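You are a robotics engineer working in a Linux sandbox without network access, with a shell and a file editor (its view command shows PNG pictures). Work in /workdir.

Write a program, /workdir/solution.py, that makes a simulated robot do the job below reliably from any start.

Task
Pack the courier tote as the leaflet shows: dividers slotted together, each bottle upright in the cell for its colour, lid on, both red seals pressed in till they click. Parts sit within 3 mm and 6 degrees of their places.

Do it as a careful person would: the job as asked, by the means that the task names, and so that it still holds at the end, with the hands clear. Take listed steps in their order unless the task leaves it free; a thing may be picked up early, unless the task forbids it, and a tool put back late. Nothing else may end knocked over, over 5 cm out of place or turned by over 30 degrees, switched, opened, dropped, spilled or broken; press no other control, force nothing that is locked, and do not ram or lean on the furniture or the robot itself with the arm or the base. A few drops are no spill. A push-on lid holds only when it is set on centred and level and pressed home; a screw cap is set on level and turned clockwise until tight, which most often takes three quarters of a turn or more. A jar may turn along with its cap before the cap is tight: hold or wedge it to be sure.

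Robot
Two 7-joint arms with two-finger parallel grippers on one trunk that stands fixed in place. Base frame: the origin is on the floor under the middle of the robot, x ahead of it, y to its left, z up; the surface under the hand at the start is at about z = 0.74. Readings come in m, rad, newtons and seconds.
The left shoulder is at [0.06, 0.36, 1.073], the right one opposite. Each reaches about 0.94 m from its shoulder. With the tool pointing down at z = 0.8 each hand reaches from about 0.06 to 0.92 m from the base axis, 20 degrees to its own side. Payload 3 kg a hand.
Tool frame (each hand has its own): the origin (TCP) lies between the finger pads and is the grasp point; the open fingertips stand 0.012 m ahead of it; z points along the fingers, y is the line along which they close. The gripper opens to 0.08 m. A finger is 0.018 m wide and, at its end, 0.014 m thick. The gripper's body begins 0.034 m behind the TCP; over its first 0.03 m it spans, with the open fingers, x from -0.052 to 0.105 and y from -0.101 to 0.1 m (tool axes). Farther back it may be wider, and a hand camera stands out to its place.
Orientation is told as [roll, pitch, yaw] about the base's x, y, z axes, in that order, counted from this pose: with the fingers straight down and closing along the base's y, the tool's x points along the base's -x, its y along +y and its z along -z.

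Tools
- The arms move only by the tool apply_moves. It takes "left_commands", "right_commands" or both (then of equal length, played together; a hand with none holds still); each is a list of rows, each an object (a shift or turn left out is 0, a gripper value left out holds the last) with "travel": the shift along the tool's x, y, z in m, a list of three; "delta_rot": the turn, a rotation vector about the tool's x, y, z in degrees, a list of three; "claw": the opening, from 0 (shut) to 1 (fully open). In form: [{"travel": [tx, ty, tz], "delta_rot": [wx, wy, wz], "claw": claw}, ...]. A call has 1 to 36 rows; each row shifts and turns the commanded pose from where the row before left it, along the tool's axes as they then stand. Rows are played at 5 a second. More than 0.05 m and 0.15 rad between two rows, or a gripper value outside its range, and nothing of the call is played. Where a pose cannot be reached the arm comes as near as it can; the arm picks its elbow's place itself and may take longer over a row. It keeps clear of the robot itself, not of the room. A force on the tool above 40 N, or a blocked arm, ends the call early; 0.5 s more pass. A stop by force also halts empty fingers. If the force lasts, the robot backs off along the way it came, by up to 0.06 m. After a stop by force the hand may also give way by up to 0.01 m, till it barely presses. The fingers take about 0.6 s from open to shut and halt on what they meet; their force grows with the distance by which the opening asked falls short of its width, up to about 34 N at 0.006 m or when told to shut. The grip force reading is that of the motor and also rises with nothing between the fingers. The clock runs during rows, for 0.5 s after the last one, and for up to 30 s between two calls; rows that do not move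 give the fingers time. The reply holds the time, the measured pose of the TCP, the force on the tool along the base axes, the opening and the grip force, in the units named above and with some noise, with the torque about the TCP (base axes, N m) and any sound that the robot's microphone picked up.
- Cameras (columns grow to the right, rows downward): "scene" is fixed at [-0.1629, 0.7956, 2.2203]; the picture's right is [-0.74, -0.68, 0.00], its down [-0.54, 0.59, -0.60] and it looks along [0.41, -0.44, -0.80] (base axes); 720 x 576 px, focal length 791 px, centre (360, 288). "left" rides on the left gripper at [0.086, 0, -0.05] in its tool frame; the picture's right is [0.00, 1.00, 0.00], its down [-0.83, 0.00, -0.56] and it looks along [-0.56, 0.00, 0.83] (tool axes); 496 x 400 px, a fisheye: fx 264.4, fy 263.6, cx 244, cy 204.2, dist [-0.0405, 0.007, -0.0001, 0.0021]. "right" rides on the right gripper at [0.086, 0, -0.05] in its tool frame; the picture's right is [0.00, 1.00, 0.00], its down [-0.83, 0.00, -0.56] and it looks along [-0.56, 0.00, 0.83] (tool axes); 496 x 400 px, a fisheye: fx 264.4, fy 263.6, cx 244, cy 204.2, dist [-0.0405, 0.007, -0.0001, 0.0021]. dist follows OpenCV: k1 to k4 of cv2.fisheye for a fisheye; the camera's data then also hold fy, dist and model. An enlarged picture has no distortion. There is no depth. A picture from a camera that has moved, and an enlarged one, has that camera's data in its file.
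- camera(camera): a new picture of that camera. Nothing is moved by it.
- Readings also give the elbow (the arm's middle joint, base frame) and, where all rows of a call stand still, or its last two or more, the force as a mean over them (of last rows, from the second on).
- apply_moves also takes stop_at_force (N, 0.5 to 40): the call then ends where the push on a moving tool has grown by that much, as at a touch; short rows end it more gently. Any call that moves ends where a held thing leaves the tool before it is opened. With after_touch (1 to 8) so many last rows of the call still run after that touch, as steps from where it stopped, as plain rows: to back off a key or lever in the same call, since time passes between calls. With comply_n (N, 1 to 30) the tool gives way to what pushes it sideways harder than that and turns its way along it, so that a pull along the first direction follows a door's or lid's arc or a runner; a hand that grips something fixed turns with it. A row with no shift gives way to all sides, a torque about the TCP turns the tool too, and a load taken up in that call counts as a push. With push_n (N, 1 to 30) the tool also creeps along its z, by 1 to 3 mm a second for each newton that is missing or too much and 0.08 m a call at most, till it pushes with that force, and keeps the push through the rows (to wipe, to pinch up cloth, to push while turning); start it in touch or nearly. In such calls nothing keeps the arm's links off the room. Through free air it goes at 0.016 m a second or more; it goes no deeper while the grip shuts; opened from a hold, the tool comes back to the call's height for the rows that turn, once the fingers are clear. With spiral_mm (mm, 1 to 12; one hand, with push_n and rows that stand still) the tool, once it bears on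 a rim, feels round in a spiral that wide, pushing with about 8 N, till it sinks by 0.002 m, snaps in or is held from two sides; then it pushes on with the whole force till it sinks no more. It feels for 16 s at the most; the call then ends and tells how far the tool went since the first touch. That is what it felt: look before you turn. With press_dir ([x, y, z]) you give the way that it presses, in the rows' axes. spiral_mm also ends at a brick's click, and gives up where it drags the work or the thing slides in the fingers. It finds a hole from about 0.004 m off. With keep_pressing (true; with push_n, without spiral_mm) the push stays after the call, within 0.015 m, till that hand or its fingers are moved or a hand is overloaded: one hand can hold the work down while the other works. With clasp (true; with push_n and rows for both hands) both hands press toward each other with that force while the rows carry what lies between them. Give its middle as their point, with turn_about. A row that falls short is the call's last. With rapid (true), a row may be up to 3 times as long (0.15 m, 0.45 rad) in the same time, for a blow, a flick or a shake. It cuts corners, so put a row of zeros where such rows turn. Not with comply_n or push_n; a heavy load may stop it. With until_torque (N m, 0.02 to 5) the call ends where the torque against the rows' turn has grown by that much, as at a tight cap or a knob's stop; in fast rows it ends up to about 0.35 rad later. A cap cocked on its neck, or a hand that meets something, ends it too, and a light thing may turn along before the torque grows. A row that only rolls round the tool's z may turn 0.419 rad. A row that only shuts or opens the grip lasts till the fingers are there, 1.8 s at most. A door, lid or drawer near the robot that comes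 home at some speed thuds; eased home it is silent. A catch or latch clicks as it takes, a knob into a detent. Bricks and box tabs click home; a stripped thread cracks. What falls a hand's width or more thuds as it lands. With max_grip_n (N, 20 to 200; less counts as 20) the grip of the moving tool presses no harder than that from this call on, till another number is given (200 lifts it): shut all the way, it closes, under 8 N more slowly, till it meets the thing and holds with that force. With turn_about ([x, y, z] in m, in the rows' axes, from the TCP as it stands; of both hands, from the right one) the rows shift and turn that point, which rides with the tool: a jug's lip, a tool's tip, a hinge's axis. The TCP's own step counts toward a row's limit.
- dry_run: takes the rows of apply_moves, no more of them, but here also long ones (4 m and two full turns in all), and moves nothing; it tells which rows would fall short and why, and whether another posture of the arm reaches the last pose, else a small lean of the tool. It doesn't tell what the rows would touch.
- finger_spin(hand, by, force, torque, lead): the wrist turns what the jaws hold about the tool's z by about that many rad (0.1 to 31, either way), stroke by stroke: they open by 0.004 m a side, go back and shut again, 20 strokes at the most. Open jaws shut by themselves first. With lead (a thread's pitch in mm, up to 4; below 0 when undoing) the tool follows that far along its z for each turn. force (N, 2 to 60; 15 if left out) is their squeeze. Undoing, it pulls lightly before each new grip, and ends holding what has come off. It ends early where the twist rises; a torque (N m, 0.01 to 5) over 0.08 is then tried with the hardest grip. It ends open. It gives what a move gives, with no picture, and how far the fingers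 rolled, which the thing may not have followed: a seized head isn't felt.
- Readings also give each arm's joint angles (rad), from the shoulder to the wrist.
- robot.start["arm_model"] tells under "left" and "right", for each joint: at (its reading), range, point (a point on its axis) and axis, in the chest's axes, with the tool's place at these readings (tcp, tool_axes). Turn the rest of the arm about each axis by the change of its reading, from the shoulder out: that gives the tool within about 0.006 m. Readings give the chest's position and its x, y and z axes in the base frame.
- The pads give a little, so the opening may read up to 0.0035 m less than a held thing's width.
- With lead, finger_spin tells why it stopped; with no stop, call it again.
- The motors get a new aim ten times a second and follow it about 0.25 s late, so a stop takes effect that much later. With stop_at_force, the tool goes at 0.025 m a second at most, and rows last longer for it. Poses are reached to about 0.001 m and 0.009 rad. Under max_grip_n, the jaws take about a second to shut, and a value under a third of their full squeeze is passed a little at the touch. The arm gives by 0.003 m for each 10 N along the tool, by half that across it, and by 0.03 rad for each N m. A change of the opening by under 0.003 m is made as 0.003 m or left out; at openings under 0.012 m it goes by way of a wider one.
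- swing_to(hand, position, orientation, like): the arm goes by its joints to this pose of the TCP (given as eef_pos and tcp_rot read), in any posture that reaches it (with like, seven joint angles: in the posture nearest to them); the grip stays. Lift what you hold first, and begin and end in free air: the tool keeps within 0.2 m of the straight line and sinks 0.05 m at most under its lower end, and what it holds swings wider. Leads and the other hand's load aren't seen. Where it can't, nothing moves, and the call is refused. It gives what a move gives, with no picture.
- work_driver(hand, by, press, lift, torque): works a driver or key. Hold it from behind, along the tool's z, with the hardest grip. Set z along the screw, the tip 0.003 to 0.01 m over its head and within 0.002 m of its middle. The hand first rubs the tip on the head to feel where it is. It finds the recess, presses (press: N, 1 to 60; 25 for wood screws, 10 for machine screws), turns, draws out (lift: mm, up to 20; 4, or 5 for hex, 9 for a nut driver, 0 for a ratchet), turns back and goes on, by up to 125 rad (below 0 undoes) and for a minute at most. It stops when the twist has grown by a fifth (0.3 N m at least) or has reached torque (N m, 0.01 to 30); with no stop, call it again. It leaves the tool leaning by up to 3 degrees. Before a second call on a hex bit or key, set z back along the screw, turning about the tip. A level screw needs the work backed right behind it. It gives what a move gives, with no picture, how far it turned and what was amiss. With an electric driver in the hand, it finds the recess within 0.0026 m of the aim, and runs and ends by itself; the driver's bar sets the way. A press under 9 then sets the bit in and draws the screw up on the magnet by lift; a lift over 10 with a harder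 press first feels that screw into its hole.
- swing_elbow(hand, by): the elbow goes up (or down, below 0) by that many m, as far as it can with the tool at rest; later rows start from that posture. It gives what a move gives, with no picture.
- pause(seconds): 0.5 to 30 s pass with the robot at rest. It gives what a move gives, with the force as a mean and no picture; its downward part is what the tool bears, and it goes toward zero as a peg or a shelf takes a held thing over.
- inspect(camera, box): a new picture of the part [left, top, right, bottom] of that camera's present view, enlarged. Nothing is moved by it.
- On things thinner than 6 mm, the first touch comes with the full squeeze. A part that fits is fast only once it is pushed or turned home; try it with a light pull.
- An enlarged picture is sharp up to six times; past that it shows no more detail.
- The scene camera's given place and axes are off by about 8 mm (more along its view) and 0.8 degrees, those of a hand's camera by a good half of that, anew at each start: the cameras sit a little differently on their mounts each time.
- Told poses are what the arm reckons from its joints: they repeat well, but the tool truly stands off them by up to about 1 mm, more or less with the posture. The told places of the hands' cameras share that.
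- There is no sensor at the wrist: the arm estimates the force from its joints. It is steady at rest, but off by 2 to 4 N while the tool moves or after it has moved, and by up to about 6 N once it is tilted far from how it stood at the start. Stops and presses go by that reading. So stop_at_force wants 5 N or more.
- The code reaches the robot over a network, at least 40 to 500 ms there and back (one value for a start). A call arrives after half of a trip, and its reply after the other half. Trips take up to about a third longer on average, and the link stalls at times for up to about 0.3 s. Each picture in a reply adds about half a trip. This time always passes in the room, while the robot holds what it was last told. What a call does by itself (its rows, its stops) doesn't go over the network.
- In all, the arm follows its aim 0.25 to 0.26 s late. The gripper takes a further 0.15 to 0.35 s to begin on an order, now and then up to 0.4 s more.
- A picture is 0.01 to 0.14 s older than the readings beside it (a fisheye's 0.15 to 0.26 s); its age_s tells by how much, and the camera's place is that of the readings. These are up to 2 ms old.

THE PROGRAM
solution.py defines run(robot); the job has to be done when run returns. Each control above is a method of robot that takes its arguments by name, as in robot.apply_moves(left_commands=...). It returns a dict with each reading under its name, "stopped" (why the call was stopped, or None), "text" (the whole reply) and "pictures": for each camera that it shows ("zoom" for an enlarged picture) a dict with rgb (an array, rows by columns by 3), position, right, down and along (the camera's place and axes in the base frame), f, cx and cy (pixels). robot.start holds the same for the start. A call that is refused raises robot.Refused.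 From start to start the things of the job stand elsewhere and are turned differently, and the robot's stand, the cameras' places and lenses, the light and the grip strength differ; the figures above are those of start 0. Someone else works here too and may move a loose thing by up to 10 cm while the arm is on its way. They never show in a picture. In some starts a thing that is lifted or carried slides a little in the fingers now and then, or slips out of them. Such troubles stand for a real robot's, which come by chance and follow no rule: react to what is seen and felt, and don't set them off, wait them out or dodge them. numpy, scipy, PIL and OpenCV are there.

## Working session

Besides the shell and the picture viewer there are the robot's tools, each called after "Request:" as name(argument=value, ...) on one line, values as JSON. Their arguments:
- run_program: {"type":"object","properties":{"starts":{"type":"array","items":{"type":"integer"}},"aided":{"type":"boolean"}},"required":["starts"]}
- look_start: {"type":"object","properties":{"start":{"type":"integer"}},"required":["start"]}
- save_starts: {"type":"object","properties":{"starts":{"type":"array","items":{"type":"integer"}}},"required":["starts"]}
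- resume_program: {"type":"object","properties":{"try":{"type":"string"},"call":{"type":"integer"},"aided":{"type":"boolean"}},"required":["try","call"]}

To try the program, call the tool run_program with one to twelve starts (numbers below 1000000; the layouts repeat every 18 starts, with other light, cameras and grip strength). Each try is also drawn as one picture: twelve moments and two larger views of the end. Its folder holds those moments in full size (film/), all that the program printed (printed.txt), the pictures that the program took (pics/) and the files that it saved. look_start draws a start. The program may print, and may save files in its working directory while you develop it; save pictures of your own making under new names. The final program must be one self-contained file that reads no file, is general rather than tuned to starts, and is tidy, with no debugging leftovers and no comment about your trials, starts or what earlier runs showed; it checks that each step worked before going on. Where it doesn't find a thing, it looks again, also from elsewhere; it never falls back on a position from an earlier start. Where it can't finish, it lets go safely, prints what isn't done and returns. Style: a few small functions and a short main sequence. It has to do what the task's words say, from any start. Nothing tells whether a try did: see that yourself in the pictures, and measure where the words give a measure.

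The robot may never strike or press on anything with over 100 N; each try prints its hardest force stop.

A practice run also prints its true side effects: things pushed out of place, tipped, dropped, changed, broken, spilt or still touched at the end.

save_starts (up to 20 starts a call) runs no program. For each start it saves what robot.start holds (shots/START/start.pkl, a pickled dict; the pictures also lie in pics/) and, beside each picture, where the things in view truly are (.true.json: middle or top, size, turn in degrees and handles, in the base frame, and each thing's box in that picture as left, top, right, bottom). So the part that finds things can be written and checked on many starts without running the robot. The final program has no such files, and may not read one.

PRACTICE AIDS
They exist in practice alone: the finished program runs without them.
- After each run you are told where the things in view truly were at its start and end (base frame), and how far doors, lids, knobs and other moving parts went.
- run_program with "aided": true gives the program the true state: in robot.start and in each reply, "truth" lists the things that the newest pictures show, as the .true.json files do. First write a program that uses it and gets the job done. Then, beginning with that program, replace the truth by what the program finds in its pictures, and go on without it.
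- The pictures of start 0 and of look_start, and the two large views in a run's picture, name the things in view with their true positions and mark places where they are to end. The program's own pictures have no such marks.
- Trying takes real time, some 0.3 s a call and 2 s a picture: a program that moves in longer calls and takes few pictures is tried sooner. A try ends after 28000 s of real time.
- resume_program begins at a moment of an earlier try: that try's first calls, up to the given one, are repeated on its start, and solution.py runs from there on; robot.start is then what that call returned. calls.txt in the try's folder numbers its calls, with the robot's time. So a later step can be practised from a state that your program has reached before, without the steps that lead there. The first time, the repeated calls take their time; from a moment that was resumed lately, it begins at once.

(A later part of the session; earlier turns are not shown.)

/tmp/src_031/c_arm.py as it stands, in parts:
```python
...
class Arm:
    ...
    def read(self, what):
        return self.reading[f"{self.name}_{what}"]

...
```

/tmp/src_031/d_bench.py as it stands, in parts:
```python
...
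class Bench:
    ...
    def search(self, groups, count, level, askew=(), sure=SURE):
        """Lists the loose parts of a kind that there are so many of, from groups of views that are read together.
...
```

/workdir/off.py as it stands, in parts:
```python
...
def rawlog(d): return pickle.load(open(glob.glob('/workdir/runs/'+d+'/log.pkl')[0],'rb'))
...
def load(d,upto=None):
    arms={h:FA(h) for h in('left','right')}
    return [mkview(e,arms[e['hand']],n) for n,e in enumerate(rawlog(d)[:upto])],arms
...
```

```bash
cd /workdir && cat src/dev.py mkres.py t44.py off.py notes.py show.py; ls; ls runs | tail -40; ls runs/031_start117 runs/031_start125; cat runs/031_start117/printed.txt; cat runs/031_start125/printed.txt
```

```text
# ---- development only
import pickle as _pk, time as _tm, re as _re
_LOG = []; _TR = open('trace.txt', 'w'); _S = dict(t=0, truth=[], n=0, tag='survey')
def _w(*a): print('%6.1f' % _S['t'], *a, file=_TR, flush=True)
def _r(v, k=1000, d=1): return np.round(np.asarray(v, float) * k, d).tolist()
def _p(p): return '%s y%.1f p%.1f r%.1f' % (_r(p.at), p.yaw, p.pitch, p.roll)
_vinit = View.__init__
def _vlog(self, picture, arm):
    _vinit(self, picture, arm)
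    self.n = len(_LOG)
    _LOG.append(dict(pic=dict(picture, rgb=cv2.imencode('.png', picture['rgb'])[1]), hand=arm.name, tool=arm.tool(), opening=arm.opening(), mount=arm.mount.copy(), wood=arm.wood, t=_S['t'], tag=_S['tag'], truth=_S['truth']))
View.__init__ = _vlog
def _near(at, name=None):
    c = [t for t in _S['truth'] if name is None or name in t['name']]
    if not c: return ''
    t = min(c, key=lambda t: np.linalg.norm(np.subtract(t['centre'], at)))
    return 'TRUE %s %s yaw %s tilt %s z %s' % (t['name'], _r(t['centre'], d=0), t.get('yaw'), t.get('tilt'), t.get('foot_top_z'))
def note(kind, *a):
    if kind == 'step': _S['tag'] = '%s%s' % a; _w('===== call', _S['n'], *a)
    elif kind == 'measure': _w('measure #%d' % (len(_LOG) - 1), a[0].shape.name, _r(a[1].at), 'yaw %.2f' % a[1].yaw, 'moved', _r(a[1].at - a[0].at), '%.2f' % wrap(a[1].yaw - a[0].yaw), 'seen %.2f' % a[1].seen, _near(a[1].at, a[0].shape.name))
    elif kind == 'plan': _w('plan', a[0].arm.name, a[0].thing.shape.name, 'score %.2f' % a[0].score, _p(a[1]), '->', _p(a[2]))
    elif kind in ('gripped', 'lifted', 'brought', 'released'):
        plan = a[0]; arm = plan.arm
        th = plan.thing; v = arm.look(); part = arm.tool() @ np.linalg.inv(plan.hold.tool)
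        c = Thing(th.shape, part).corners(); mid = (c.min(0) + c.max(0)) / 2
        _w(kind, '#%d' % v.n, _p(arm.pose()), 'w %.1f' % (arm.opening() * 1000), 'expect', _r(mid), 'top %.1f' % (c[:, 2].max() * 1000), _near(mid, th.shape.name))
    elif kind in ('lowered', 'pressed'): _w(kind, 'off', _r(a[0].pose().at - a[1].at), _r(a[0].pose().numbers()[3:] - a[1].numbers()[3:], 1, 2), 'F', _r(a[0].read('wrist_force'), 1))
    elif kind == 'trouble':
        for arm in a[0].arms: arm.look()
        b = a[0]; pack = lambda t: (next((k + (':' + c if c else '') for k, v in globals().items() for c, s in (v.items() if isinstance(v, dict) and k.isupper() else [('', v)]) if s is t.shape), None), t.pose, t.seen, t.spread is ASKEW)
        if b.tote: _pk.dump(([pack(t) for t in [b.tote] + b.loose], [pack(t) for t in b.seats], b.room, b.back, b.slots), open('bench%d.pkl' % _S['t'], 'wb'))
    else: _w(kind, *a)
class _Spy:
    def __init__(s, robot): s.robot = robot; s.start = robot.start; s.Refused = robot.Refused
    def __getattr__(s, name):
        def call(**k):
            r = getattr(s.robot, name)(**k); _S['n'] += 1
            _S['t'] = r.get('time_s', _S['t'])
            if r.get('truth') and r.get('pictures'): _S['truth'] = r['truth']['things'] if isinstance(r['truth'], dict) else r['truth']
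            snd = [l for l in r['text'].split('\n') if _re.search('sound|hear|click|thud|micro', l)]
            if r.get('stopped') or snd: _w('  call %d' % _S['n'], name, 'stopped:', str(r.get('stopped'))[:110], snd)
            for key in r:
                if 'out of reach' in key: _w('  call %d' % _S['n'], 'SHORT', key[:5], str(r[key])[:110], r.get(key.split()[0] + '_joint angles'))
            if name == 'dry_run' and 'would fall short' in r['text']: _w('  dry', r['text'][:150])
            for h in ('left', 'right'):
                if h + '_joint angles' in r: _S[h] = r[h + '_joint angles']
            return r
        return call
_run = run
def run(robot):
    t0 = _tm.process_time()
    try:
        _run(_Spy(robot))
    finally:
        _pk.dump(_LOG, open('log.pkl', 'wb')); print('sim %.0f s, cpu %.0f s, %d calls, %d views' % (_S['t'], _tm.process_time() - t0, _S['n'], len(_LOG)))
# python3 mkres.py RUN_start steps_done [extra.py] : solution.py that resumes with that many steps packed
import sys,re,ast,os,pickle,numpy as np
from off import *
run,done=sys.argv[1],int(sys.argv[2]); L=rawlog(run); s=int(run.split('start')[1])
mounts={e['hand']:e['mount'].tolist() for e in L}; wood={e['hand']:e['wood'].tolist() for e in L if e['wood'] is not None}
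m=[re.search(r'measure #\d+ tote (\[.*?\]) yaw (\S+)',l) for l in open('runs/'+run+'/trace.txt')]; m=[x for x in m if x][-1]
st=FR(s).start; lens={h:{k:v for k,v in next(e['pic'] for e in L if e['hand']==h and 'dist' in e['pic']).items() if k in('f','cx','cy')} for h in mounts}
os.system('sh mk.sh')
open('solution.py','a').write(f'''
_Bench=Bench; _steps=steps
def Bench(robot):
    robot.start=dict(robot.start, arm_model={ {h:{'point':st['arm_model'][h]['point']} for h in mounts} }, pictures={{h:dict(l,rgb=np.zeros((400,496,3))) for h,l in {lens}.items()}})
    robot.start["chest position"]={list(st['chest position'])}
    for h,j in { {h:st[h+'_joint angles'] for h in mounts} }.items(): robot.start[h+'_joint angles']=j
    b=_Bench(robot); b.calibrated=True
    for a in b.arms: a.mount=np.array({mounts}[a.name]); a.wood=np.float32({wood}[a.name]); a.reading=robot.pause(seconds=0.5)
    b.tote=Thing(TOTE,frame(np.array({m[1]})/1000,{m[2]}))
    parts=[(LONG_DIVIDER,frame(mm(0,0,FLOOR)))]+[(SHORT_DIVIDER,frame(mm(x,0,FLOOR),90)) for x in(-50,0,50)]+[(BOTTLES[c],seat) for c,seat in CELLS]+[(LID,frame(mm(0,0,92)))]+[(SEAL,frame(mm(113,0,109)))]
    b.seats=[Thing(*p) for p in parts[:{done}]]; b.slots=list(RACK_SLOTS[{done}:])
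    if '_prepare' in globals(): _prepare(b)
    return b
def steps(): return list(_steps())[{done}:]
'''+(open(sys.argv[3]).read() if len(sys.argv)>3 else ''))
from off import *
exec(open('src/e_steps.py').read()); note=lambda *a:None
L=rawlog('029_start107'); e=L[-1]
a=FA('left'); a.mount=e['mount']; a.wood=e['wood']; a.o=0.03
fs=sorted(glob.glob('runs/028_start107/pics/*zoom.json'),key=lambda f:int(os.path.basename(f).split('_')[0]))
tote=Thing(TOTE,frame((0.580,-0.0235,0.74),177)); seat=CELLS[0][1]
b=Bench(FR(107)); b.back[:]=1.0
for f in fs:
    j=json.load(open(f)); n=int(os.path.basename(f).split('_')[0])
    if n<220 or n>1200 or abs(j['position'][2]-1.063)>0.003 or abs(j['along'][0]-0.45)>0.03: continue
    j['rgb']=cv2.imread(f[:-4]+'png')[...,::-1]; a.t=frame((0,0,3))
    v=View(j,a); fit(tote,[v],8*MM); cap=fit(Thing(CAPS['pink'],tote.pose@seat),[v],8*MM)
    off=(apply(np.linalg.inv(tote.pose),cap.at)-seat[:3,3])*1000
    b.tote=tote; bot=Thing(BOTTLES['pink'],cap.pose); b.loose=[bot]; b.seats=[Thing(LONG_DIVIDER,frame(mm(0,0,4)))]+[Thing(SHORT_DIVIDER,frame(mm(x,0,4),90)) for x in(-50,0,50)]
    ps=plans(b,bot,CELL_HOLDS,alike(bot.pose,0),4*MM) if n<260 else []
    print(n,np.round(tote.at*1000,1)[:2],round(tote.yaw,1),'off',off.round(1)[:2],round(np.linalg.norm(off),1),round(cap.seen,2),len(ps),[round(p.score,2) for p in ps[:3]])
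import pickle,glob,json,time,sys,os
exec(''.join(open('/workdir/src/'+f).read() for f in ('a_model.py','b_vision.py','c_arm.py','d_bench.py')))
class FA:
    def __init__(s,n): s.name=n; s.wood=None; s.mount=np.zeros(6)
    def tool(s): return s.t
    def opening(s): return s.o
def rawlog(d): return pickle.load(open(glob.glob('/workdir/runs/'+d+'/log.pkl')[0],'rb'))
def mkview(e,a=None,n=0):
    if a is None: a=FA(e['hand']); a.mount=e['mount']; a.wood=e['wood']
    a.t,a.o=e['tool'],e['opening']
    v=View(dict(e['pic'],rgb=cv2.imdecode(e['pic']['rgb'],1)),a); v.tag=e['tag']; v.n=n; return v
def load(d,upto=None):
    arms={h:FA(h) for h in('left','right')}
    return [mkview(e,arms[e['hand']],n) for n,e in enumerate(rawlog(d)[:upto])],arms
PAL=np.uint8([[120,90,50],[200,200,200],[170,170,170],[0,0,255],[60,60,255],[255,0,0],[0,255,0],[255,160,0],[140,0,200],[160,40,200],[255,140,200]])
def draw(v,things=(),kinds=False,label=''):
    im=(PAL[v.kind] if kinds else np.uint8(255*(v.lens['rgb']/255)**0.8))[...,::-1].copy(); im[v.hidden>0]//=2
    for t in things:
        pts,px,n=outline(v,t); sh,f=find_edges(v,v.mask(t.shape.colour),px,n,4)
        for p,nn,s,ff in zip(px,n,sh,f):
            if np.abs(p).max()>2000: continue
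            cv2.circle(im,tuple(np.int32(p*16)),12,(0,255,255) if ff else (0,0,255),-1,cv2.LINE_AA,4)
            if ff: cv2.line(im,tuple(np.int32(p*16)),tuple(np.int32((p+nn*s*10)*16)),(0,255,0),1,cv2.LINE_AA,4)
    cv2.putText(im,'%s %s %s'%(v.n,v.arm.name[0],label),(3,14),0,0.5,(255,255,255))
    return cv2.copyMakeBorder(im,0,496-im.shape[0],0,0,0)
def sheet(ims,f='/workdir/v/a.png',cols=4,sc=1):
    ims=list(ims)
    while len(ims)%cols: ims.append(ims[0]*0)
    cv2.imwrite(f,cv2.resize(np.vstack([np.hstack(ims[k:k+cols]) for k in range(0,len(ims),cols)]),None,fx=sc,fy=sc,interpolation=cv2.INTER_AREA))
def truth(s):
    T={}
    for c in ['scene','left','right']:
        for t in json.load(open(f'/workdir/shots/{s%18}/pics/000_{c}.true.json'))['things']: T[(t['name'],tuple(t['centre']))]=t
    return list(T.values())
class FR:
    def __init__(s,st): s.start=pickle.load(open(f'/workdir/shots/{st%18}/start.pkl','rb'))
def rebench(run):
    s=int(run.split('start')[1]); L=rawlog(run); b=Bench(FR(s)); arms={h:FA(h) for h in('left','right')}
    n=next((k for k,e in enumerate(L) if e['tag']!='survey'),len(L)); vs=[mkview(e,arms[e['hand']],k) for k,e in enumerate(L[:n])]
    sv=[v for v in vs if 'dist' in v.lens][:6]
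    b.find_tote(sv)
    for h in('right','left'):
        c=[v for v in vs if v.arm.name==h and 'dist' not in v.lens and v.n>sv[-1].n+NZ(vs,sv)]
        if c: fit(b.tote,c,calibrate=True)
        fit(b.tote,c+[v for v in sv if v.arm.name==h],reach=4*MM,calibrate=True)
    b.calibrated=True; b.take_stock(sv); b.map_table(sv); b.loose+=b.search([[v] for v in vs if 'dist' not in v.lens and v.n<sv[-1].n+1+NZ(vs,sv)],2,(SEAL,0),(SEAL,20),(SEAL,101)); b.cal=arms; return b,sv
def mapim(b):
    im=np.uint8(b.room>0)[...,None]*np.uint8([60,100,140])
    for j,x in enumerate(b.back): im[j,min(int((x-MAP_X[0,0])/MAP_STEP),im.shape[1]-1)]=(0,0,255)
    for t in b.loose+[b.tote]:
        cv2.polylines(im,[cv2.convexHull(np.int32((t.corners()[:,:2]-[MAP_X[0,0],MAP_Y[0,0]])/MAP_STEP))],True,(0,255,0))
    return cv2.resize(im[::-1],None,fx=2,fy=2,interpolation=0)

def NZ(vs,sv): return sum(np.allclose(v.tool,sv[-1].tool) for v in vs if v.n>sv[-1].n)
def loadbench(path):
    L,S,room,back,slots=pickle.load(open(path,'rb')); b=Bench(FR(int(path.split('start')[1].split('/')[0])))
    def un(n,pose,seen,ask):
        k,_,c=n.partition(':'); return Thing(globals()[k][c] if c else globals()[k],pose,seen,ASKEW if ask else ON_TABLE)
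    b.tote,*b.loose=[un(*t) for t in L]; b.seats=[un(*t) for t in S]; b.room,b.back,b.slots=room,back,slots; b.calibrated=True
    return b
import sys,re,glob
# python3 notes.py RUN before [pattern-to-skip]
B=int(sys.argv[2]); skip=sys.argv[3] if len(sys.argv)>3 else 'xxxx'
for d in sorted(glob.glob('/workdir/runs/%s_start*'%sys.argv[1]),key=lambda s:int(s.split('start')[1])):
    L=[l.rstrip() for l in open(d+'/trace.txt')]; step=''; last=None
    for k,l in enumerate(L):
        if '=====' in l: step=l[13:]
        if 'NOTE' in l and not re.search(skip,l) and (step[8:],l[7:])!=last:
            last=(step[8:],l[7:]); print('##',d.split('start')[1],step,l[7:])
            for m in L[max(k-B,0):k]:
                if '=====' not in m and ' stock ' not in m: print('    ',re.sub(r'; the commanded.*|stopped: stopped| foot.*','',m)[:200])
from off import *
# python3 show.py run cols scale n...
L=rawlog(sys.argv[1]); sheet([draw(mkview(L[int(n)],n=int(n))) for n in sys.argv[4:]],cols=int(sys.argv[2]),sc=float(sys.argv[3]))
__pycache__
a.txt
b.txt
cells.py
g1.py
g2.py
g3.py
geo.py
hg.py
lib0.py
mk.sh
mkfinal.py
mkres.py
mksv.py
mont.py
movers.py
notes.py
off.py
pics
runs
scan.py
sheet.py
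shots
show.py
solution.py
src
start0
t1.py
t10.py
t11.py
t12.py
t13.py
t14.py
t15.py
t16.py
t17.py
t18.py
t19.py
t2.py
t20.py
t21.py
t22.py
t23.py
t24.py
t25.py
t26.py
t27.py
t28.py
t29.py
t3.py
t30.py
t31.py
t32.py
t33.py
t34.py
t35.py
t36.py
t37.py
t38.py
t39.py
t4.py
t40.py
t41.py
t42.py
t43.py
t44.py
t45.py
t5.py
t6.py
t7.py
t8.py
t9.py
t_detect.py
tstock.py
v
x_bottle.py
x_corner.py
x_seal.py
025_start55
026_start55
027_start56
027_start57
027_start58
027_start59
027_start60
027_start61
027_start62
027_start63
027_start64
027_start65
027_start66
027_start68
028_start104
028_start105
028_start106
028_start107
028_start108
028_start109
028_start110
028_start111
028_start112
028_start113
028_start114
028_start115
029_start107
030_start55
031_start116
031_start117
031_start118
031_start119
031_start120
031_start121
031_start122
031_start123
031_start124
031_start125
031_start126
031_start127
runs/031_start117:
calls.txt
film
film.png
pics
printed.txt
solution.py

runs/031_start125:
calls.txt
film
film.png
pics
printed.txt
solution.py
Starting this step over: the part slipped out of the fingers.
Starting this step over: the fingers missed the short divider.
Starting this step over: the fingers missed the short divider.
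Starting this step over: the fingers missed the short divider.
Starting this step over: the fingers missed the short divider.
Starting this step over: the fingers missed the short divider.
Starting this step over: the fingers missed the short divider.
Starting this step over: the fingers missed the short divider.
Starting this step over: the fingers missed the short divider.
Starting this step over: the fingers missed the short divider.
Starting this step over: the fingers missed the short divider.
Starting this step over: the fingers missed the short divider.
Not done: divider, divider, bottle, bottle, bottle, bottle, bottle, bottle, bottle, bottle, check of the cells, lid, seal, seal
Starting this step over: the part slipped out of the fingers.
Starting this step over: the fingers missed the short divider.
Starting this step over: the fingers missed the short divider.
Starting this step over: the fingers missed the short divider.
Starting this step over: the fingers missed the short divider.
Starting this step over: the fingers missed the short divider.
Starting this step over: the fingers missed the short divider.
Starting this step over: the fingers missed the short divider.
Starting this step over: the fingers missed the short divider.
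Starting this step over: the fingers missed the short divider.
Starting this step over: the fingers missed the short divider.
Starting this step over: the fingers missed the short divider.
Not done: divider, bottle, bottle, bottle, bottle, bottle, bottle, bottle, bottle, check of the cells, lid, seal, seal
```

View /workdir/v/a.png

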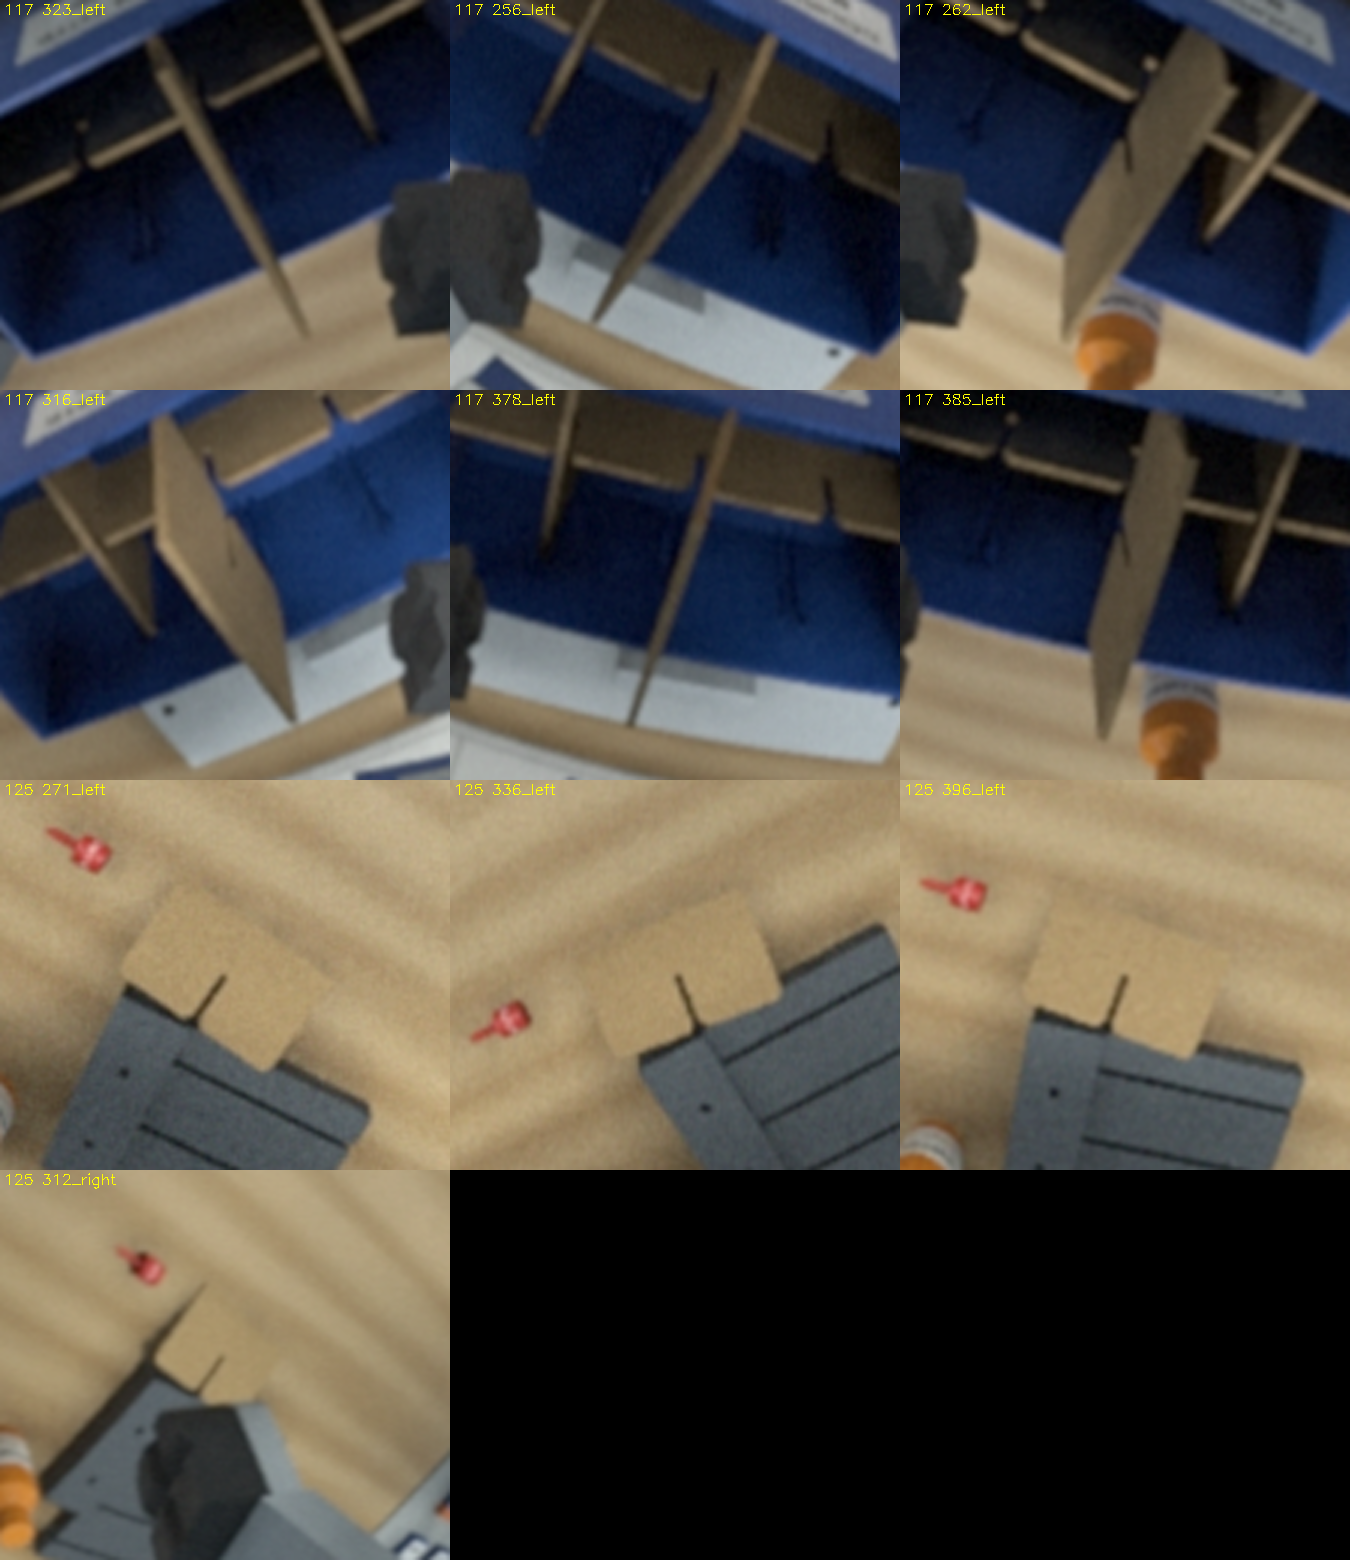

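```bash
cd /workdir && python3 - <<'E'
import glob,re,collections,os
C=collections.Counter(); n=0; ns=0
for d in sorted(glob.glob('runs/*_start*')):
    f=d+'/trace.txt'
    if not os.path.exists(f): continue
    L=open(f).read().split('\n'); step=''; 
    if not any('pack_divider' in l for l in L): continue
    n+=1; k=0
    for l in L:
        if '=====' in l: step=re.sub(r'call \d+ ','',l.split('=====')[1].strip()).split()[0]
        if 'left the tool' in l: C[step]+=1; k+=1; 
        if 'left the tool' in l and 'divider' in step: print(d,l[:150])
    ns+=k>0
print(n,ns,C)
E
sed -n 100,135p runs/031_start117/calls.txt | cut -c1-220; echo; sed -n 138,150p runs/031_start125/calls.txt | cut -c1-220; python3 -c "import cv2; print(cv2.__version__, hasattr(cv2,'createLineSegmentDetector'))"; python3 - <<'E'
import json
for t in json.load(open('/workdir/shots/0/pics/000_scene.true.json'))['things']: print(t)
E
```

```text
74 21 Counter({'pack_bottle': 29, 'press_seal': 2, 'close_lid': 1})
100 157.6 s apply_moves
101 160.2 s apply_moves
102 161.8 s apply_moves
103 163.0 s apply_moves
104 164.8 s apply_moves
105 167.7 s apply_moves
106 168.9 s apply_moves
107 171.3 s apply_moves
108 175.2 s apply_moves
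109 175.4 s dry_run
110 178.6 s apply_moves
111 179.8 s pause
112 179.9 s inspect
113 181.3 s apply_moves
114 183.8 s apply_moves
115 185.6 s apply_moves
116 186.8 s apply_moves
117 188.0 s apply_moves
118 189.6 s apply_moves
119 191.1 s apply_moves
120 193.2 s apply_moves
121 197.1 s apply_moves
122 199.5 s apply_moves
123 200.7 s pause
124 200.8 s camera
125 201.0 s inspect
126 203.3 s apply_moves
127 204.5 s pause
128 204.6 s camera
129 204.8 s inspect
130 205.0 s inspect
131 207.7 s apply_moves
132 208.9 s pause
133 209.1 s camera
134 210.9 s apply_moves
135 212.1 s pause

138 259.5 s apply_moves
139 261.3 s apply_moves
140 262.7 s apply_moves
141 264.1 s apply_moves
142 265.9 s apply_moves
143 267.5 s apply_moves
144 269.0 s apply_moves
145 272.4 s apply_moves
146 275.0 s apply_moves
147 276.4 s pause
148 276.7 s camera
149 279.2 s apply_moves
150 280.7 s pause
4.12.0 True
{'name': 'courier tote', 'centre': [0.504, 0.057, 0.789], 'size': [0.248, 0.102, 0.098], 'yaw': 124.0, 'tilt': 0, 'foot_top_z': [0.74, 0.838], 'box': [339, 328, 365, 364]}
{'name': 'long divider', 'centre': [0.7, 0.357, 0.775], 'size': [0.194, 0.003, 0.06], 'yaw': -91.0, 'tilt': 0, 'foot_top_z': [0.745, 0.805], 'box': [171, 318, 245, 388]}
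{'name': 'short divider', 'centre': [0.568, 0.359, 0.775], 'size': [0.094, 0.003, 0.06], 'yaw': -91.0, 'tilt': 0, 'foot_top_z': [0.745, 0.805], 'box': [231, 368, 268, 408]}
{'name': 'short divider', 'centre': [0.612, 0.358, 0.775], 'size': [0.094, 0.003, 0.06], 'yaw': -91.0, 'tilt': 0, 'foot_top_z': [0.745, 0.805], 'box': [217, 355, 254, 396]}
{'name': 'short divider', 'centre': [0.656, 0.358, 0.775], 'size': [0.094, 0.003, 0.06], 'yaw': -91.0, 'tilt': 0, 'foot_top_z': [0.745, 0.805], 'box': [203, 343, 241, 383]}
{'name': 'green bottle', 'centre': [0.761, -0.162, 0.783], 'size': [0.038, 0.038, 0.087], 'yaw': -43.0, 'tilt': 0, 'foot_top_z': [0.74, 0.827], 'box': [345, 190, 360, 222]}
{'name': 'green bottle', 'centre': [0.687, -0.119, 0.783], 'size': [0.038, 0.038, 0.087], 'yaw': 79.0, 'tilt': 0, 'foot_top_z': [0.74, 0.827], 'box': [355, 214, 371, 247]}
{'name': 'orange bottle', 'centre': [0.46, -0.137, 0.783], 'size': [0.038, 0.038, 0.087], 'yaw': 110.0, 'tilt': 0, 'foot_top_z': [0.74, 0.827], 'box': [431, 261, 450, 292]}
{'name': 'orange bottle', 'centre': [0.611, -0.15, 0.783], 'size': [0.038, 0.038, 0.087], 'yaw': 118.0, 'tilt': 0, 'foot_top_z': [0.74, 0.827], 'box': [387, 223, 403, 256]}
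{'name': 'purple bottle', 'centre': [0.537, -0.293, 0.783], 'size': [0.038, 0.038, 0.087], 'yaw': 177.0, 'tilt': 0, 'foot_top_z': [0.74, 0.827], 'box': [448, 206, 465, 238]}
{'name': 'purple bottle', 'centre': [0.681, -0.052, 0.783], 'size': [0.038, 0.038, 0.087], 'yaw': 117.0, 'tilt': 0, 'foot_top_z': [0.74, 0.827]}
{'name': 'pink bottle', 'centre': [0.645, -0.225, 0.783], 'size': [0.038, 0.038, 0.087], 'yaw': 145.0, 'tilt': 0, 'foot_top_z': [0.74, 0.827], 'box': [396, 199, 413, 231]}
{'name': 'pink bottle', 'centre': [0.538, -0.195, 0.783], 'size': [0.038, 0.038, 0.087], 'yaw': 147.0, 'tilt': 0, 'foot_top_z': [0.74, 0.827], 'box': [422, 229, 439, 261]}
{'name': 'tote lid', 'centre': [0.755, 0.12, 0.753], 'size': [0.248, 0.102, 0.027], 'yaw': -90.0, 'tilt': 0, 'foot_top_z': [0.74, 0.767], 'box': [221, 256, 296, 327]}
{'name': 'red seal', 'centre': [0.742, 0.415, 0.748], 'size': [0.016, 0.016, 0.036], 'yaw': -89.0, 'tilt': 91, 'foot_top_z': [0.74, 0.756], 'box': [172, 357, 187, 370]}
{'name': 'red seal', 'centre': [0.482, 0.365, 0.748], 'size': [0.016, 0.016, 0.036], 'yaw': 134.0, 'tilt': 91, 'foot_top_z': [0.74, 0.756], 'box': [273, 414, 282, 432]}
```

```bash
cd /workdir && python3 - <<'E'
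import glob,re,collections,os,numpy as np
R=collections.defaultdict(list); N=collections.Counter()
for d in sorted(glob.glob('runs/*_start*')):
    f=d+'/trace.txt'
    if not os.path.exists(f): continue
    g=None
    for l in open(f):
        m=re.search(r'(gripped|brought|lifted) #\d+ .* expect (\[.*?\]) top \S+ TRUE (.*?) (\[.*?\]) yaw (\S+) tilt (\S+)',l)
        if not m: continue
        e=np.array(eval(m[4]))-eval(m[2])
        if m[1]=='gripped': g=(m[3],e)
        elif m[1]=='brought' and g and g[0]==m[3]:
            k=m[3].split()[-1]; N[k]+=1
            if abs(e[2]-g[1][2])>2.0 or np.linalg.norm(e[:2])>3.5: R[k].append((d[5:],np.round(e-g[1],1).tolist(),m[6]))
for k in R:
    print(k,N[k],len(R[k]))
    for r in R[k][:45]: print('   ',*r)
E
grep -h "left the tool" runs/*/trace.txt | cut -c1-200 | sed 's/^ *[0-9.]* *call [0-9]*//' | sort | uniq -c | sort -rn | head
```

```text
seal 249 64
    010_start18 [-0.0, -0.1, -2.6] 1
    010_start19 [4.4, 2.0, 0.0] 91
    010_start28 [3.7, 0.7, 0.4] 91
    010_start32 [-0.5, 0.3, 0.0] 91
    010_start32 [4.8, 2.7, 0.4] 91
    010_start33 [5.7, -0.4, 0.3] 91
    010_start33 [3.5, 3.0, 0.2] 91
    010_start34 [2.1, -3.1, -2.7] 1
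    011_start20 [5.2, -1.5, 0.1] 1
    011_start20 [0.1, -1.9, -9.5] 65
    011_start24 [-5.6, 0.2, 0.4] 91
    011_start24 [0.9, -0.4, 0.6] 90
    011_start25 [-4.7, -0.5, 0.2] 91
    011_start25 [2.9, 3.4, -2.1] 1
    011_start26 [0.0, 2.6, 0.0] 91
    011_start26 [3.4, -3.7, -2.9] 0
    011_start34 [3.2, -2.3, -3.5] 1
    011_start34 [-1.6, 1.0, -3.7] 0
    011_start35 [5.3, 0.1, -0.2] 91
    011_start35 [-2.3, -1.0, -3.5] 1
    014_start20 [0.1, -0.1, -3.5] 1
    014_start20 [-5.1, 0.2, 12.6] 91
    014_start20 [-8.8, -0.3, 22.1] 91
    014_start20 [-12.5, -0.3, 24.1] 90
    014_start20 [-11.9, 0.5, 25.8] 90
    014_start20 [-4.9, 0.2, 15.5] 91
    014_start20 [-0.3, -0.8, -3.0] 0
    014_start20 [-4.7, 0.2, 14.9] 90
    014_start20 [-4.7, -0.2, 10.9] 90
    014_start20 [-5.9, 0.6, 16.8] 91
    014_start30 [4.3, 0.3, 14.7] 91
    014_start30 [3.5, -0.2, 11.6] 90
    014_start30 [3.6, -0.1, 13.2] 91
    014_start30 [6.6, 0.0, 18.5] 91
    014_start36 [-6.1, -0.7, 1.1] 91
    014_start36 [2.0, 2.8, -3.5] 1
    014_start36 [-3.2, -1.6, 12.1] 90
    014_start36 [-3.6, -3.5, 17.4] 91
    014_start36 [2.6, 2.6, -2.7] 1
    014_start40 [-1.5, -0.8, -2.6] 1
    014_start40 [2.4, 0.7, 10.6] 91
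    014_start40 [4.0, 0.1, 20.1] 91
    014_start40 [3.0, 0.7, -0.1] 91
    014_start45 [-0.2, 0.0, 0.3] 92
    015_start20 [0.7, 0.4, -2.5] 1
divider 285 14
    010_start29 [-0.1, -0.2, -2.7] 0
    011_start24 [0.3, 0.6, -4.4] 0
    014_start29 [0.9, 0.2, -5.4] 0
    014_start37 [-1.3, 0.8, -3.4] 0
    015_start20 [-0.1, 0.0, -5.6] 0
    015_start30 [0.6, 0.6, -4.0] 0
    015_start37 [0.5, 0.0, -6.9] 0
    015_start40 [0.9, 0.6, -2.8] 0
    015_start44 [-0.1, -0.0, -6.4] 0
    015_start52 [0.8, -0.3, -4.3] 0
    027_start57 [-0.7, 1.0, -3.6] 0
    027_start57 [-0.9, -0.2, -7.1] 0
    027_start65 [-0.1, 0.4, -3.7] 0
    027_start65 [0.8, 0.4, -3.2] 0
bottle 528 32
    011_start20 [0.4, -1.8, -2.1] 1
    011_start23 [-0.3, -0.8, -2.7] 1
    011_start23 [-0.5, 0.0, -3.3] 1
    011_start26 [-0.2, -0.5, -8.2] 0
    011_start34 [-1.5, 0.4, -2.6] 0
    011_start35 [-0.3, 0.8, -5.7] 0
    014_start29 [0.9, -1.5, -3.9] 0
    014_start49 [0.3, 0.4, -5.1] 0
    015_start20 [-1.1, 0.0, -4.6] 0
    015_start24 [0.1, -0.2, -4.5] 0
    015_start37 [0.6, 0.6, -2.5] 1
    015_start37 [-0.7, 0.3, -0.8] 90
    015_start37 [1.7, -1.7, -2.9] 86
    015_start37 [2.6, 3.5, -5.1] 1
    015_start40 [-0.4, -0.1, -3.1] 0
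    015_start40 [-0.8, 0.2, -5.3] 0
    015_start40 [-0.2, 0.1, -5.8] 0
    015_start44 [-1.7, 1.7, -3.0] 0
    015_start51 [0.3, -0.8, -2.6] 1
    015_start51 [1.2, -0.1, -6.3] 0
    015_start52 [1.9, -0.8, -4.3] 0
    021_start55 [-2.3, 6.2, 0.1] 90
    023_start55 [3.2, -0.6, -2.5] 93
    024_start55 [1.0, 0.3, -2.6] 91
    024_start55 [14.2, 0.5, -3.3] 91
    024_start55 [-0.7, -0.8, -3.7] 89
    024_start55 [-2.7, 1.5, -3.5] 93
    027_start57 [-0.5, 0.1, -5.8] 0
    027_start58 [-0.6, 0.5, -3.2] 0
    027_start58 [-0.7, -0.6, -2.3] 0
    027_start65 [-0.5, 1.8, -4.0] 0
    027_start66 [0.1, 0.0, -3.8] 0
lid 59 3
    011_start34 [-2.6, -0.0, -6.6] 0
    014_start40 [-1.2, -0.4, -5.4] 2
    015_start37 [0.0, -0.3, -9.6] 1
     10  apply_moves stopped: stopped in row 4 (right hand): the held thing left the tool; the commanded pose is now the measured one []
      4  apply_moves stopped: stopped in row 4 (right hand): the held thing left the tool; the commanded pose is now the measured one ['heard: thud']
      4  apply_moves stopped: stopped in row 4 (left hand): the held thing left the tool; the commanded pose is now the measured one []
      3  apply_moves stopped: stopped in row 5 (right hand): the held thing left the tool; the commanded pose is now the measured one []
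      2  apply_moves stopped: stopped in row 5 (left hand): the held thing left the tool; the commanded pose is now the measured one []
      1  apply_moves stopped: stopped in row 6 (right hand): the held thing left the tool; the commanded pose is now the measured one ['heard: thud']
      1  apply_moves stopped: stopped in row 4 (left hand): the held thing left the tool; the commanded pose is now the measured one ['heard: thud']
      1  apply_moves stopped: stopped in row 3 (right hand): the held thing left the tool; the commanded pose is now the measured one []
      1  apply_moves stopped: stopped in row 3 (right hand): the held thing left the tool; the commanded pose is now the measured one ['heard: thud']
      1  apply_moves stopped: stopped in row 3 (left hand): the held thing left the tool; the commanded pose is now the measured one ['heard: thud']
```

```bash
cd /workdir && python3 - <<'E'
import glob,re,collections,os,numpy as np
for d in sorted(glob.glob('runs/*_start*')):
    f=d+'/trace.txt'
    if not os.path.exists(f): continue
    L=open(f).read().split('\n')
    for k,l in enumerate(L):
        if 'left the tool' in l:
            j=max(i for i in range(k) if 'gripped' in L[i]) if any('gripped' in x for x in L[:k]) else 0
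            print(d[5:],'dt %.1f'%(float(l.split()[0])-float(L[j].split()[0])),re.search(r'row \d+',l)[0],[x.split()[1] for x in L[j+1:k]])
E
cat x_corner.py; cat mkfinal.py
```

```text
010_start25 dt 2.8 row 4 []
010_start29 dt 2.8 row 4 []
010_start30 dt 3.6 row 4 []
010_start35 dt 8.2 row 10 ['lifted']
010_start35 dt 8.2 row 10 ['lifted', 'call']
011_start20 dt 4.1 row 4 []
011_start20 dt 5.6 row 3 []
011_start23 dt 2.9 row 5 []
011_start25 dt 1.4 row 5 []
011_start29 dt 3.1 row 4 []
011_start30 dt 2.0 row 5 []
011_start35 dt 3.6 row 4 []
011_start35 dt 3.5 row 4 []
011_start35 dt 3.7 row 3 []
014_start24 dt 3.2 row 4 []
014_start37 dt 2.7 row 4 []
014_start37 dt 5.1 row 6 []
014_start40 dt 5.5 row 3 []
014_start40 dt 4.0 row 4 []
014_start40 dt 3.7 row 4 []
014_start40 dt 3.7 row 4 []
014_start44 dt 4.6 row 4 []
014_start51 dt 3.1 row 4 []
015_start36 dt 20.7 row 12 ['joints', 'NOTE']
015_start37 dt 3.0 row 4 []
015_start40 dt 2.2 row 5 []
015_start40 dt 8.8 row 20 []
015_start44 dt 2.8 row 4 []
015_start44 dt 3.0 row 4 []
015_start51 dt 3.2 row 4 []
015_start51 dt 3.1 row 4 []
015_start52 dt 1.7 row 5 []

_cc=check_cells; _once=[]
def check_cells(bench):
    rounds=[((0,(-2.2,1.2)),(3,(3,-3)),(4,(4.2,0)),(7,(0,3.2)),(1,(3,2))),((0,(3,0.5)),(3,(-3,-3)),(4,(2.4,2.4)),(7,(4.2,1.5)),(6,(-3,2))),((0,(1,4)),(3,(-3,3.5)),(4,(0,-3)),(7,(-3,0)))]
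    while len(_once)<len(rounds):
        rnd=rounds[len(_once)]; _once.append(1)
        for k,(dx,dy) in rnd:
            part=next(p for p in bench.seats if p.pose is CELLS[k][1]); sg=np.sign(part.pose[:2,3]); b=replace(part,pose=bench.tote.pose@part.pose); off_centre(bench,b,part.pose)
            arm,_=bench.arm_over(bench.tote.at+mm(0,0,RIM)); R=bench.tote.pose[:3,:3]; way=R@np.r_[sg,0]/2**.5 if k in(0,3,4,7) else R@np.r_[0,sg[1],0]
            pose=min((arm.unwound(Pose(b.at+mm(0,0,89)-0.007*way*(k in(0,3,4,7)),heading(way)+t)) for t in(0,180)),key=arm.strain)
            arm.travel(pose.up(0.04)); arm.grip(0.026); arm.feel(pose); arm.grip(0); arm.feel(pose.up(0.002))
            goal=replace(pose,at=pose.at+R@mm(dx*sg[0],dy*sg[1],0)+(bench.tote.pose@part.pose)[:3,3]-b.at); arm.feel(goal.up(0.002),step=0.001); arm.feel(goal); arm.grip(0.0245); arm.feel(goal.up(0.03)); _w('##### displaced',k)
        _cc(bench)
    _cc(bench)
_st=steps
def steps(): return _st()[:1]
import ast,re,sys,builtins
parts=[open('/workdir/src/'+f).read().strip('\n') for f in('a_model.py','b_vision.py','c_arm.py','d_bench.py','e_steps.py')]
s='\n\n\n'.join(parts)+'\n'
s=re.sub(r'^ *note\(.*\n','',s,flags=re.M)
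open('/workdir/solution.py','w').write(s)
t=ast.parse(s)
used={n.id for n in ast.walk(t) if isinstance(n,ast.Name) and isinstance(n.ctx,ast.Load)}|{n.attr for n in ast.walk(t) if isinstance(n,ast.Attribute) and isinstance(n.ctx,ast.Load)}
defd={n.name for n in ast.walk(t) if isinstance(n,(ast.FunctionDef,ast.ClassDef))}|{n.id for n in ast.walk(t) if isinstance(n,ast.Name) and isinstance(n.ctx,ast.Store)}|{a.asname or a.name for n in ast.walk(t) if isinstance(n,(ast.Import,ast.ImportFrom)) for a in n.names}|{n.attr for n in ast.walk(t) if isinstance(n,ast.Attribute) and isinstance(n.ctx,ast.Store)}
args={n.arg for n in ast.walk(t) if isinstance(n,ast.arg)}|{n.name for n in ast.walk(t) if isinstance(n,ast.ExceptHandler)}
print('unused',sorted(defd-used)); print('undefined',sorted({n.id for n in ast.walk(t) if isinstance(n,ast.Name)}-defd-args-set(dir(builtins))))
for f in ast.walk(t):
    if isinstance(f,ast.FunctionDef):
        u={n.id for n in ast.walk(f) if isinstance(n,ast.Name) and isinstance(n.ctx,ast.Load)}
        d={a.arg for a in f.args.args}|{n.id for n in ast.walk(f) if isinstance(n,ast.Name) and isinstance(n.ctx,ast.Store)}
        if d-u-{'_','self'}: print(f.name,d-u-{'_','self'})
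        if f.end_lineno-f.lineno>24: print('long',f.name,f.end_lineno-f.lineno+1)
print(len(s.split('\n')),'lines; long:',[k+1 for k,l in enumerate(s.split('\n')) if len(l)>120])
```

```bash
cd /workdir && python3 - <<'E'
from off import *
L=rawlog('029_start107')
for n,e in enumerate(L[:60]): print(n,e['tag'],e['hand'],'dist' in e['pic'],e['pic']['rgb'].size, round(e['pic']['f']))
E
sed -n 1,60p runs/029_start107/trace.txt | cut -c1-220
```

```text
0 survey right True 280537 264
1 survey right True 296566 264
2 survey right False 312265 1850
3 survey right True 283098 264
4 survey right False 289497 1850
5 survey left True 289263 264
6 survey left False 269350 1850
7 survey left False 275264 1850
8 survey left True 302811 264
9 survey left False 272687 1850
10 survey left True 296118 264
11 survey left False 287056 1850
12 survey left False 302730 1850
13 survey right False 317136 384
14 survey right False 320517 526
15 survey right False 334785 307
16 survey right False 315450 444
17 survey right False 328224 455
18 survey left False 313682 377
19 survey left False 308814 536
20 survey left False 324589 315
21 survey left False 303252 446
22 survey left False 333102 460
23 pack_divider(66, 0) left False 325032 411
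24 pack_divider(66, 0) left True 265769 264
25 pack_divider(66, 0) left False 324779 293
26 pack_divider(66, 0) left True 282668 264
27 pack_divider(22, -50) left False 308677 412
28 pack_divider(22, -50) left True 271808 264
29 pack_divider(22, -50) left False 319974 230
30 pack_divider(22, -50) left True 296764 264
31 pack_divider(-22, 0) left False 308717 410
32 pack_divider(-22, 0) left True 268346 264
33 pack_divider(-22, 0) left False 339550 248
34 pack_divider(-22, 0) left True 300251 264
35 pack_divider(-66, 50) left False 305108 412
36 pack_divider(-66, 50) left True 261604 264
37 pack_divider(-66, 50) left False 345340 231
38 pack_divider(-66, 50) left True 293298 264
39 pack_bottle() left False 276507 1173
40 pack_bottle() left False 287087 691
41 pack_bottle() left True 265780 264
42 pack_bottle() left False 338308 373
43 pack_bottle() left True 297075 264
44 pack_bottle() left False 328154 403
   4.8 joints right [0.1, -0.2, 0.0, 2.3, 0.0, 1.3, 0.1]
   9.4 joints right [0.1, 0.6, 0.0, 1.1, -0.0, 1.6, 0.1]
  15.8 joints right [0.4, 0.1, 0.3, 1.9, 0.1, 1.3, 0.6]
  25.9 joints left [0.2, -0.2, -0.1, 2.3, 0.0, 1.3, 0.1]
  32.1 joints left [0.1, 0.6, -0.1, 1.1, 0.1, 1.6, -0.0]
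  37.8 joints left [0.4, 0.6, -0.0, 1.2, 0.0, 1.5, 0.4]
  50.6 joints right [0.3, 0.3, 0.3, 1.9, -0.1, 1.0, 1.0]
  55.9 joints right [0.3, 0.5, 0.4, 1.4, -0.2, 1.6, -0.1]
  61.2 joints right [0.1, 0.4, 0.6, 1.9, -0.2, 1.0, -1.3]
  66.4 joints right [-0.1, 0.4, 0.7, 1.7, -0.3, 1.1, -2.4]
  72.7 joints right [-0.2, -0.1, 0.6, 2.3, 0.5, 0.8, -1.3]
  82.9 joints left [0.5, 0.3, 0.2, 1.8, -0.1, 1.0, 1.0]
  88.1 joints left [0.4, 0.6, 0.3, 1.2, -0.2, 1.6, -0.1]
  93.3 joints left [0.2, 0.4, 0.5, 1.8, -0.2, 1.0, -1.2]
  98.6 joints left [0.0, 0.5, 0.7, 1.6, -0.3, 1.2, -2.4]
 104.6 joints left [-0.1, 0.0, 0.6, 2.2, 0.4, 0.8, -1.3]
 106.1 stock [('rack', [0.679, 0.317, 0.753], 1.0), ('long divider', [0.745, 0.337, 0.775], 0.0), ('short divider', [0.701, 0.337, 0.775], 0.0), ('short divider', [0.657, 0.337, 0.775], 0.0), ('short divider', [0.613, 0.
 106.1 ===== call 59 pack_divider (66, 0)
 106.1 plan left long divider score 4.23 [745.1, 337.4, 802.0] y-89.4 p0.0 r0.0 -> [577.6, -23.6, 809.0] y-3.0 p0.0 r0.0
 117.8 joints left [-0.2, 0.4, 0.3, 1.9, -0.2, 0.8, -1.4]
 119.3 measure #23 rack [677.9, 337.0, 740.0] yaw 0.54 moved [-1.2, 0.2, 0.0] -0.03 seen 0.87 
 131.6 gripped #24 [743.8, 338.1, 802.2] y-89.5 p0.1 r0.1 w 2.6 expect [743.9, 337.6, 775.0] top 805.0 TRUE long divider [744.0, 337.0, 775.0] yaw -89.0 tilt 0 z [0.745, 0.805]
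 140.0 joints left [0.4, 0.4, 0.2, 1.8, -0.1, 0.9, 0.6]
 141.5 measure #25 tote [577.4, -23.8, 740.0] yaw 177.05 moved [-0.2, -0.2, 0.0] 0.03 seen 0.98 TRUE courier tote [577.0, -25.0, 789.0] yaw 177.0 tilt 0 z [0.74, 0.838]
 141.5 brought #26 [578.1, -23.8, 935.4] y-2.7 p0.3 r-0.4 w 2.6 expect [578.5, -24.0, 908.2] top 938.5 TRUE long divider [579.0, -25.0, 908.0] yaw -3.0 tilt 1 z [0.878, 0.939]
 155.1 lowered off [0.8, -0.3, 0.0] [0.09, 0.06, 0.23] F [0.3, 0.5, -1.6]
 162.0 joints left [0.4, 0.6, 0.3, 1.8, -0.2, 0.8, 0.1]
 170.4   call 87 apply_moves stopped: stopped in row 16 (left hand): the force on the tool changed by as much as was asked; the commanded pose now l []
 170.4 pressed off [0.6, -0.7, 0.2] [-0.04, -0.11, 0.0] F [-0.5, 0.7, 0.1]
 170.4 ===== call 87 pack_divider (22, -50)
 170.4 plan left short divider score 4.31 [699.9, 337.2, 802.0] y-89.5 p0.0 r0.0 -> [627.4, -26.4, 818.0] y-93.0 p0.0 r0.0
 174.5 joints left [-0.2, 0.4, 0.3, 1.9, -0.1, 0.8, -1.4]
 176.1 measure #27 rack [678.6, 336.7, 740.0] yaw 0.57 moved [0.7, -0.3, 0.0] 0.04 seen 0.84 
 188.3 gripped #28 [700.5, 336.8, 802.0] y-89.7 p-0.1 r-0.4 w 2.6 expect [700.3, 336.9, 775.0] top 805.0 TRUE short divider [701.0, 336.0, 775.0] yaw -90.0 tilt 1 z [0.745, 0.805]
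 196.0 joints left [0.3, 0.6, 0.4, 1.6, -0.2, 1.0, -0.9]
 197.6 measure #29 tote [579.0, -23.3, 740.0] yaw 177.14 moved [1.6, 0.5, 0.0] 0.09 seen 0.98 TRUE courier tote [579.0, -24.0, 789.0] yaw 177.0 tilt 0 z [0.74, 0.838]
 197.6 brought #30 [629.0, -26.7, 943.2] y-92.7 p-0.1 r0.2 w 2.6 expect [629.1, -26.6, 916.2] top 946.2 TRUE short divider [629.0, -27.0, 916.0] yaw -93.0 tilt 0 z [0.886, 0.946]
 211.5 lowered off [-0.4, -0.3, -0.1] [0.27, -0.0, -0.11] F [0.2, 1.9, 0.1]
 218.9 joints left [0.4, 0.7, 0.2, 1.6, -0.2, 0.8, 0.1]
 227.9   call 115 apply_moves stopped: stopped in row 17 (left hand): the force on the tool changed by as much as was asked; the commanded pose now l []
 227.9 pressed off [0.2, -0.1, 0.1] [-0.06, 0.29, 0.0] F [-0.5, 2.0, 0.7]
 227.9 ===== call 115 pack_divider (-22, 0)
 227.9 plan left short divider score 4.37 [656.6, 336.5, 802.0] y-89.4 p0.0 r0.0 -> [579.0, -23.3, 818.0] y-92.9 p0.0 r0.0
 232.0 joints left [-0.2, 0.4, 0.2, 1.9, -0.1, 0.8, -1.4]
 233.7 measure #31 rack [677.9, 336.6, 740.0] yaw 0.45 moved [-0.7, -0.2, 0.0] -0.12 seen 0.87 
 245.5 gripped #32 [656.6, 336.6, 802.3] y-89.4 p0.1 r-0.5 w 2.6 expect [656.4, 336.4, 775.0] top 805.0 TRUE short divider [657.0, 336.0, 775.0] yaw -89.0 tilt 1 z [0.745, 0.805]
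 253.1 joints left [0.3, 0.5, 0.4, 1.8, -0.2, 0.9, -0.8]
 254.6 measure #33 tote [579.5, -23.4, 740.0] yaw 177.05 moved [0.5, -0.0, 0.0] -0.10 seen 0.98 TRUE courier tote [579.0, -24.0, 789.0] yaw 177.0 tilt 0 z [0.74, 0.838]
 254.6 brought #34 [577.6, -23.7, 943.3] y-93.2 p-0.1 r0.2 w 2.6 expect [577.7, -24.0, 916.0] top 946.2 TRUE short divider [578.0, -25.0, 916.0] yaw -93.0 tilt 0 z [0.886, 0.946]
 268.1 lowered off [0.1, -0.0, 0.2] [0.08, 0.17, 0.11] F [-0.9, -0.1, 0.5]
 275.4 joints left [0.4, 0.6, 0.2, 1.8, -0.2, 0.8, 0.1]
 284.4   call 143 apply_moves stopped: stopped in row 17 (left hand): the force on the tool changed by as much as was asked; the commanded pose now l []
 284.4 pressed off [0.4, -0.0, 0.1] [0.16, 0.17, 0.11] F [-1.4, 0.7, -0.4]
 284.4 ===== call 143 pack_divider (-66, 50)
 284.4 plan left short divider score 4.35 [612.0, 336.0, 802.0] y-89.5 p0.0 r0.0 -> [529.6, -20.8, 818.0] y-93.0 p0.0 r0.0
 288.5 joints left [-0.1, 0.4, 0.2, 1.9, -0.1, 0.8, -1.4]
 290.1 measure #35 rack [677.9, 336.9, 740.0] yaw 0.36 moved [-0.0, 0.4, 0.0] -0.09 seen 0.84 
 302.1 gripped #36 [611.6, 336.9, 802.2] y-89.9 p0.0 r0.3 w 2.6 expect [611.7, 336.5, 775.0] top 805.0 TRUE short divider [612.0, 335.0, 775.0] yaw -90.0 tilt 0 z [0.745, 0.805]
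 309.7 joints left [0.3, 0.4, 0.5, 2.0, -0.2, 0.9, -0.8]
 311.3 measure #37 tote [580.1, -23.4, 740.0] yaw 177.11 moved [0.6, -0.0, 0.0] 0.06 seen 0.96 TRUE courier tote [580.0, -24.0, 789.0] yaw 177.0 tilt 0 z [0.74, 0.838]
```

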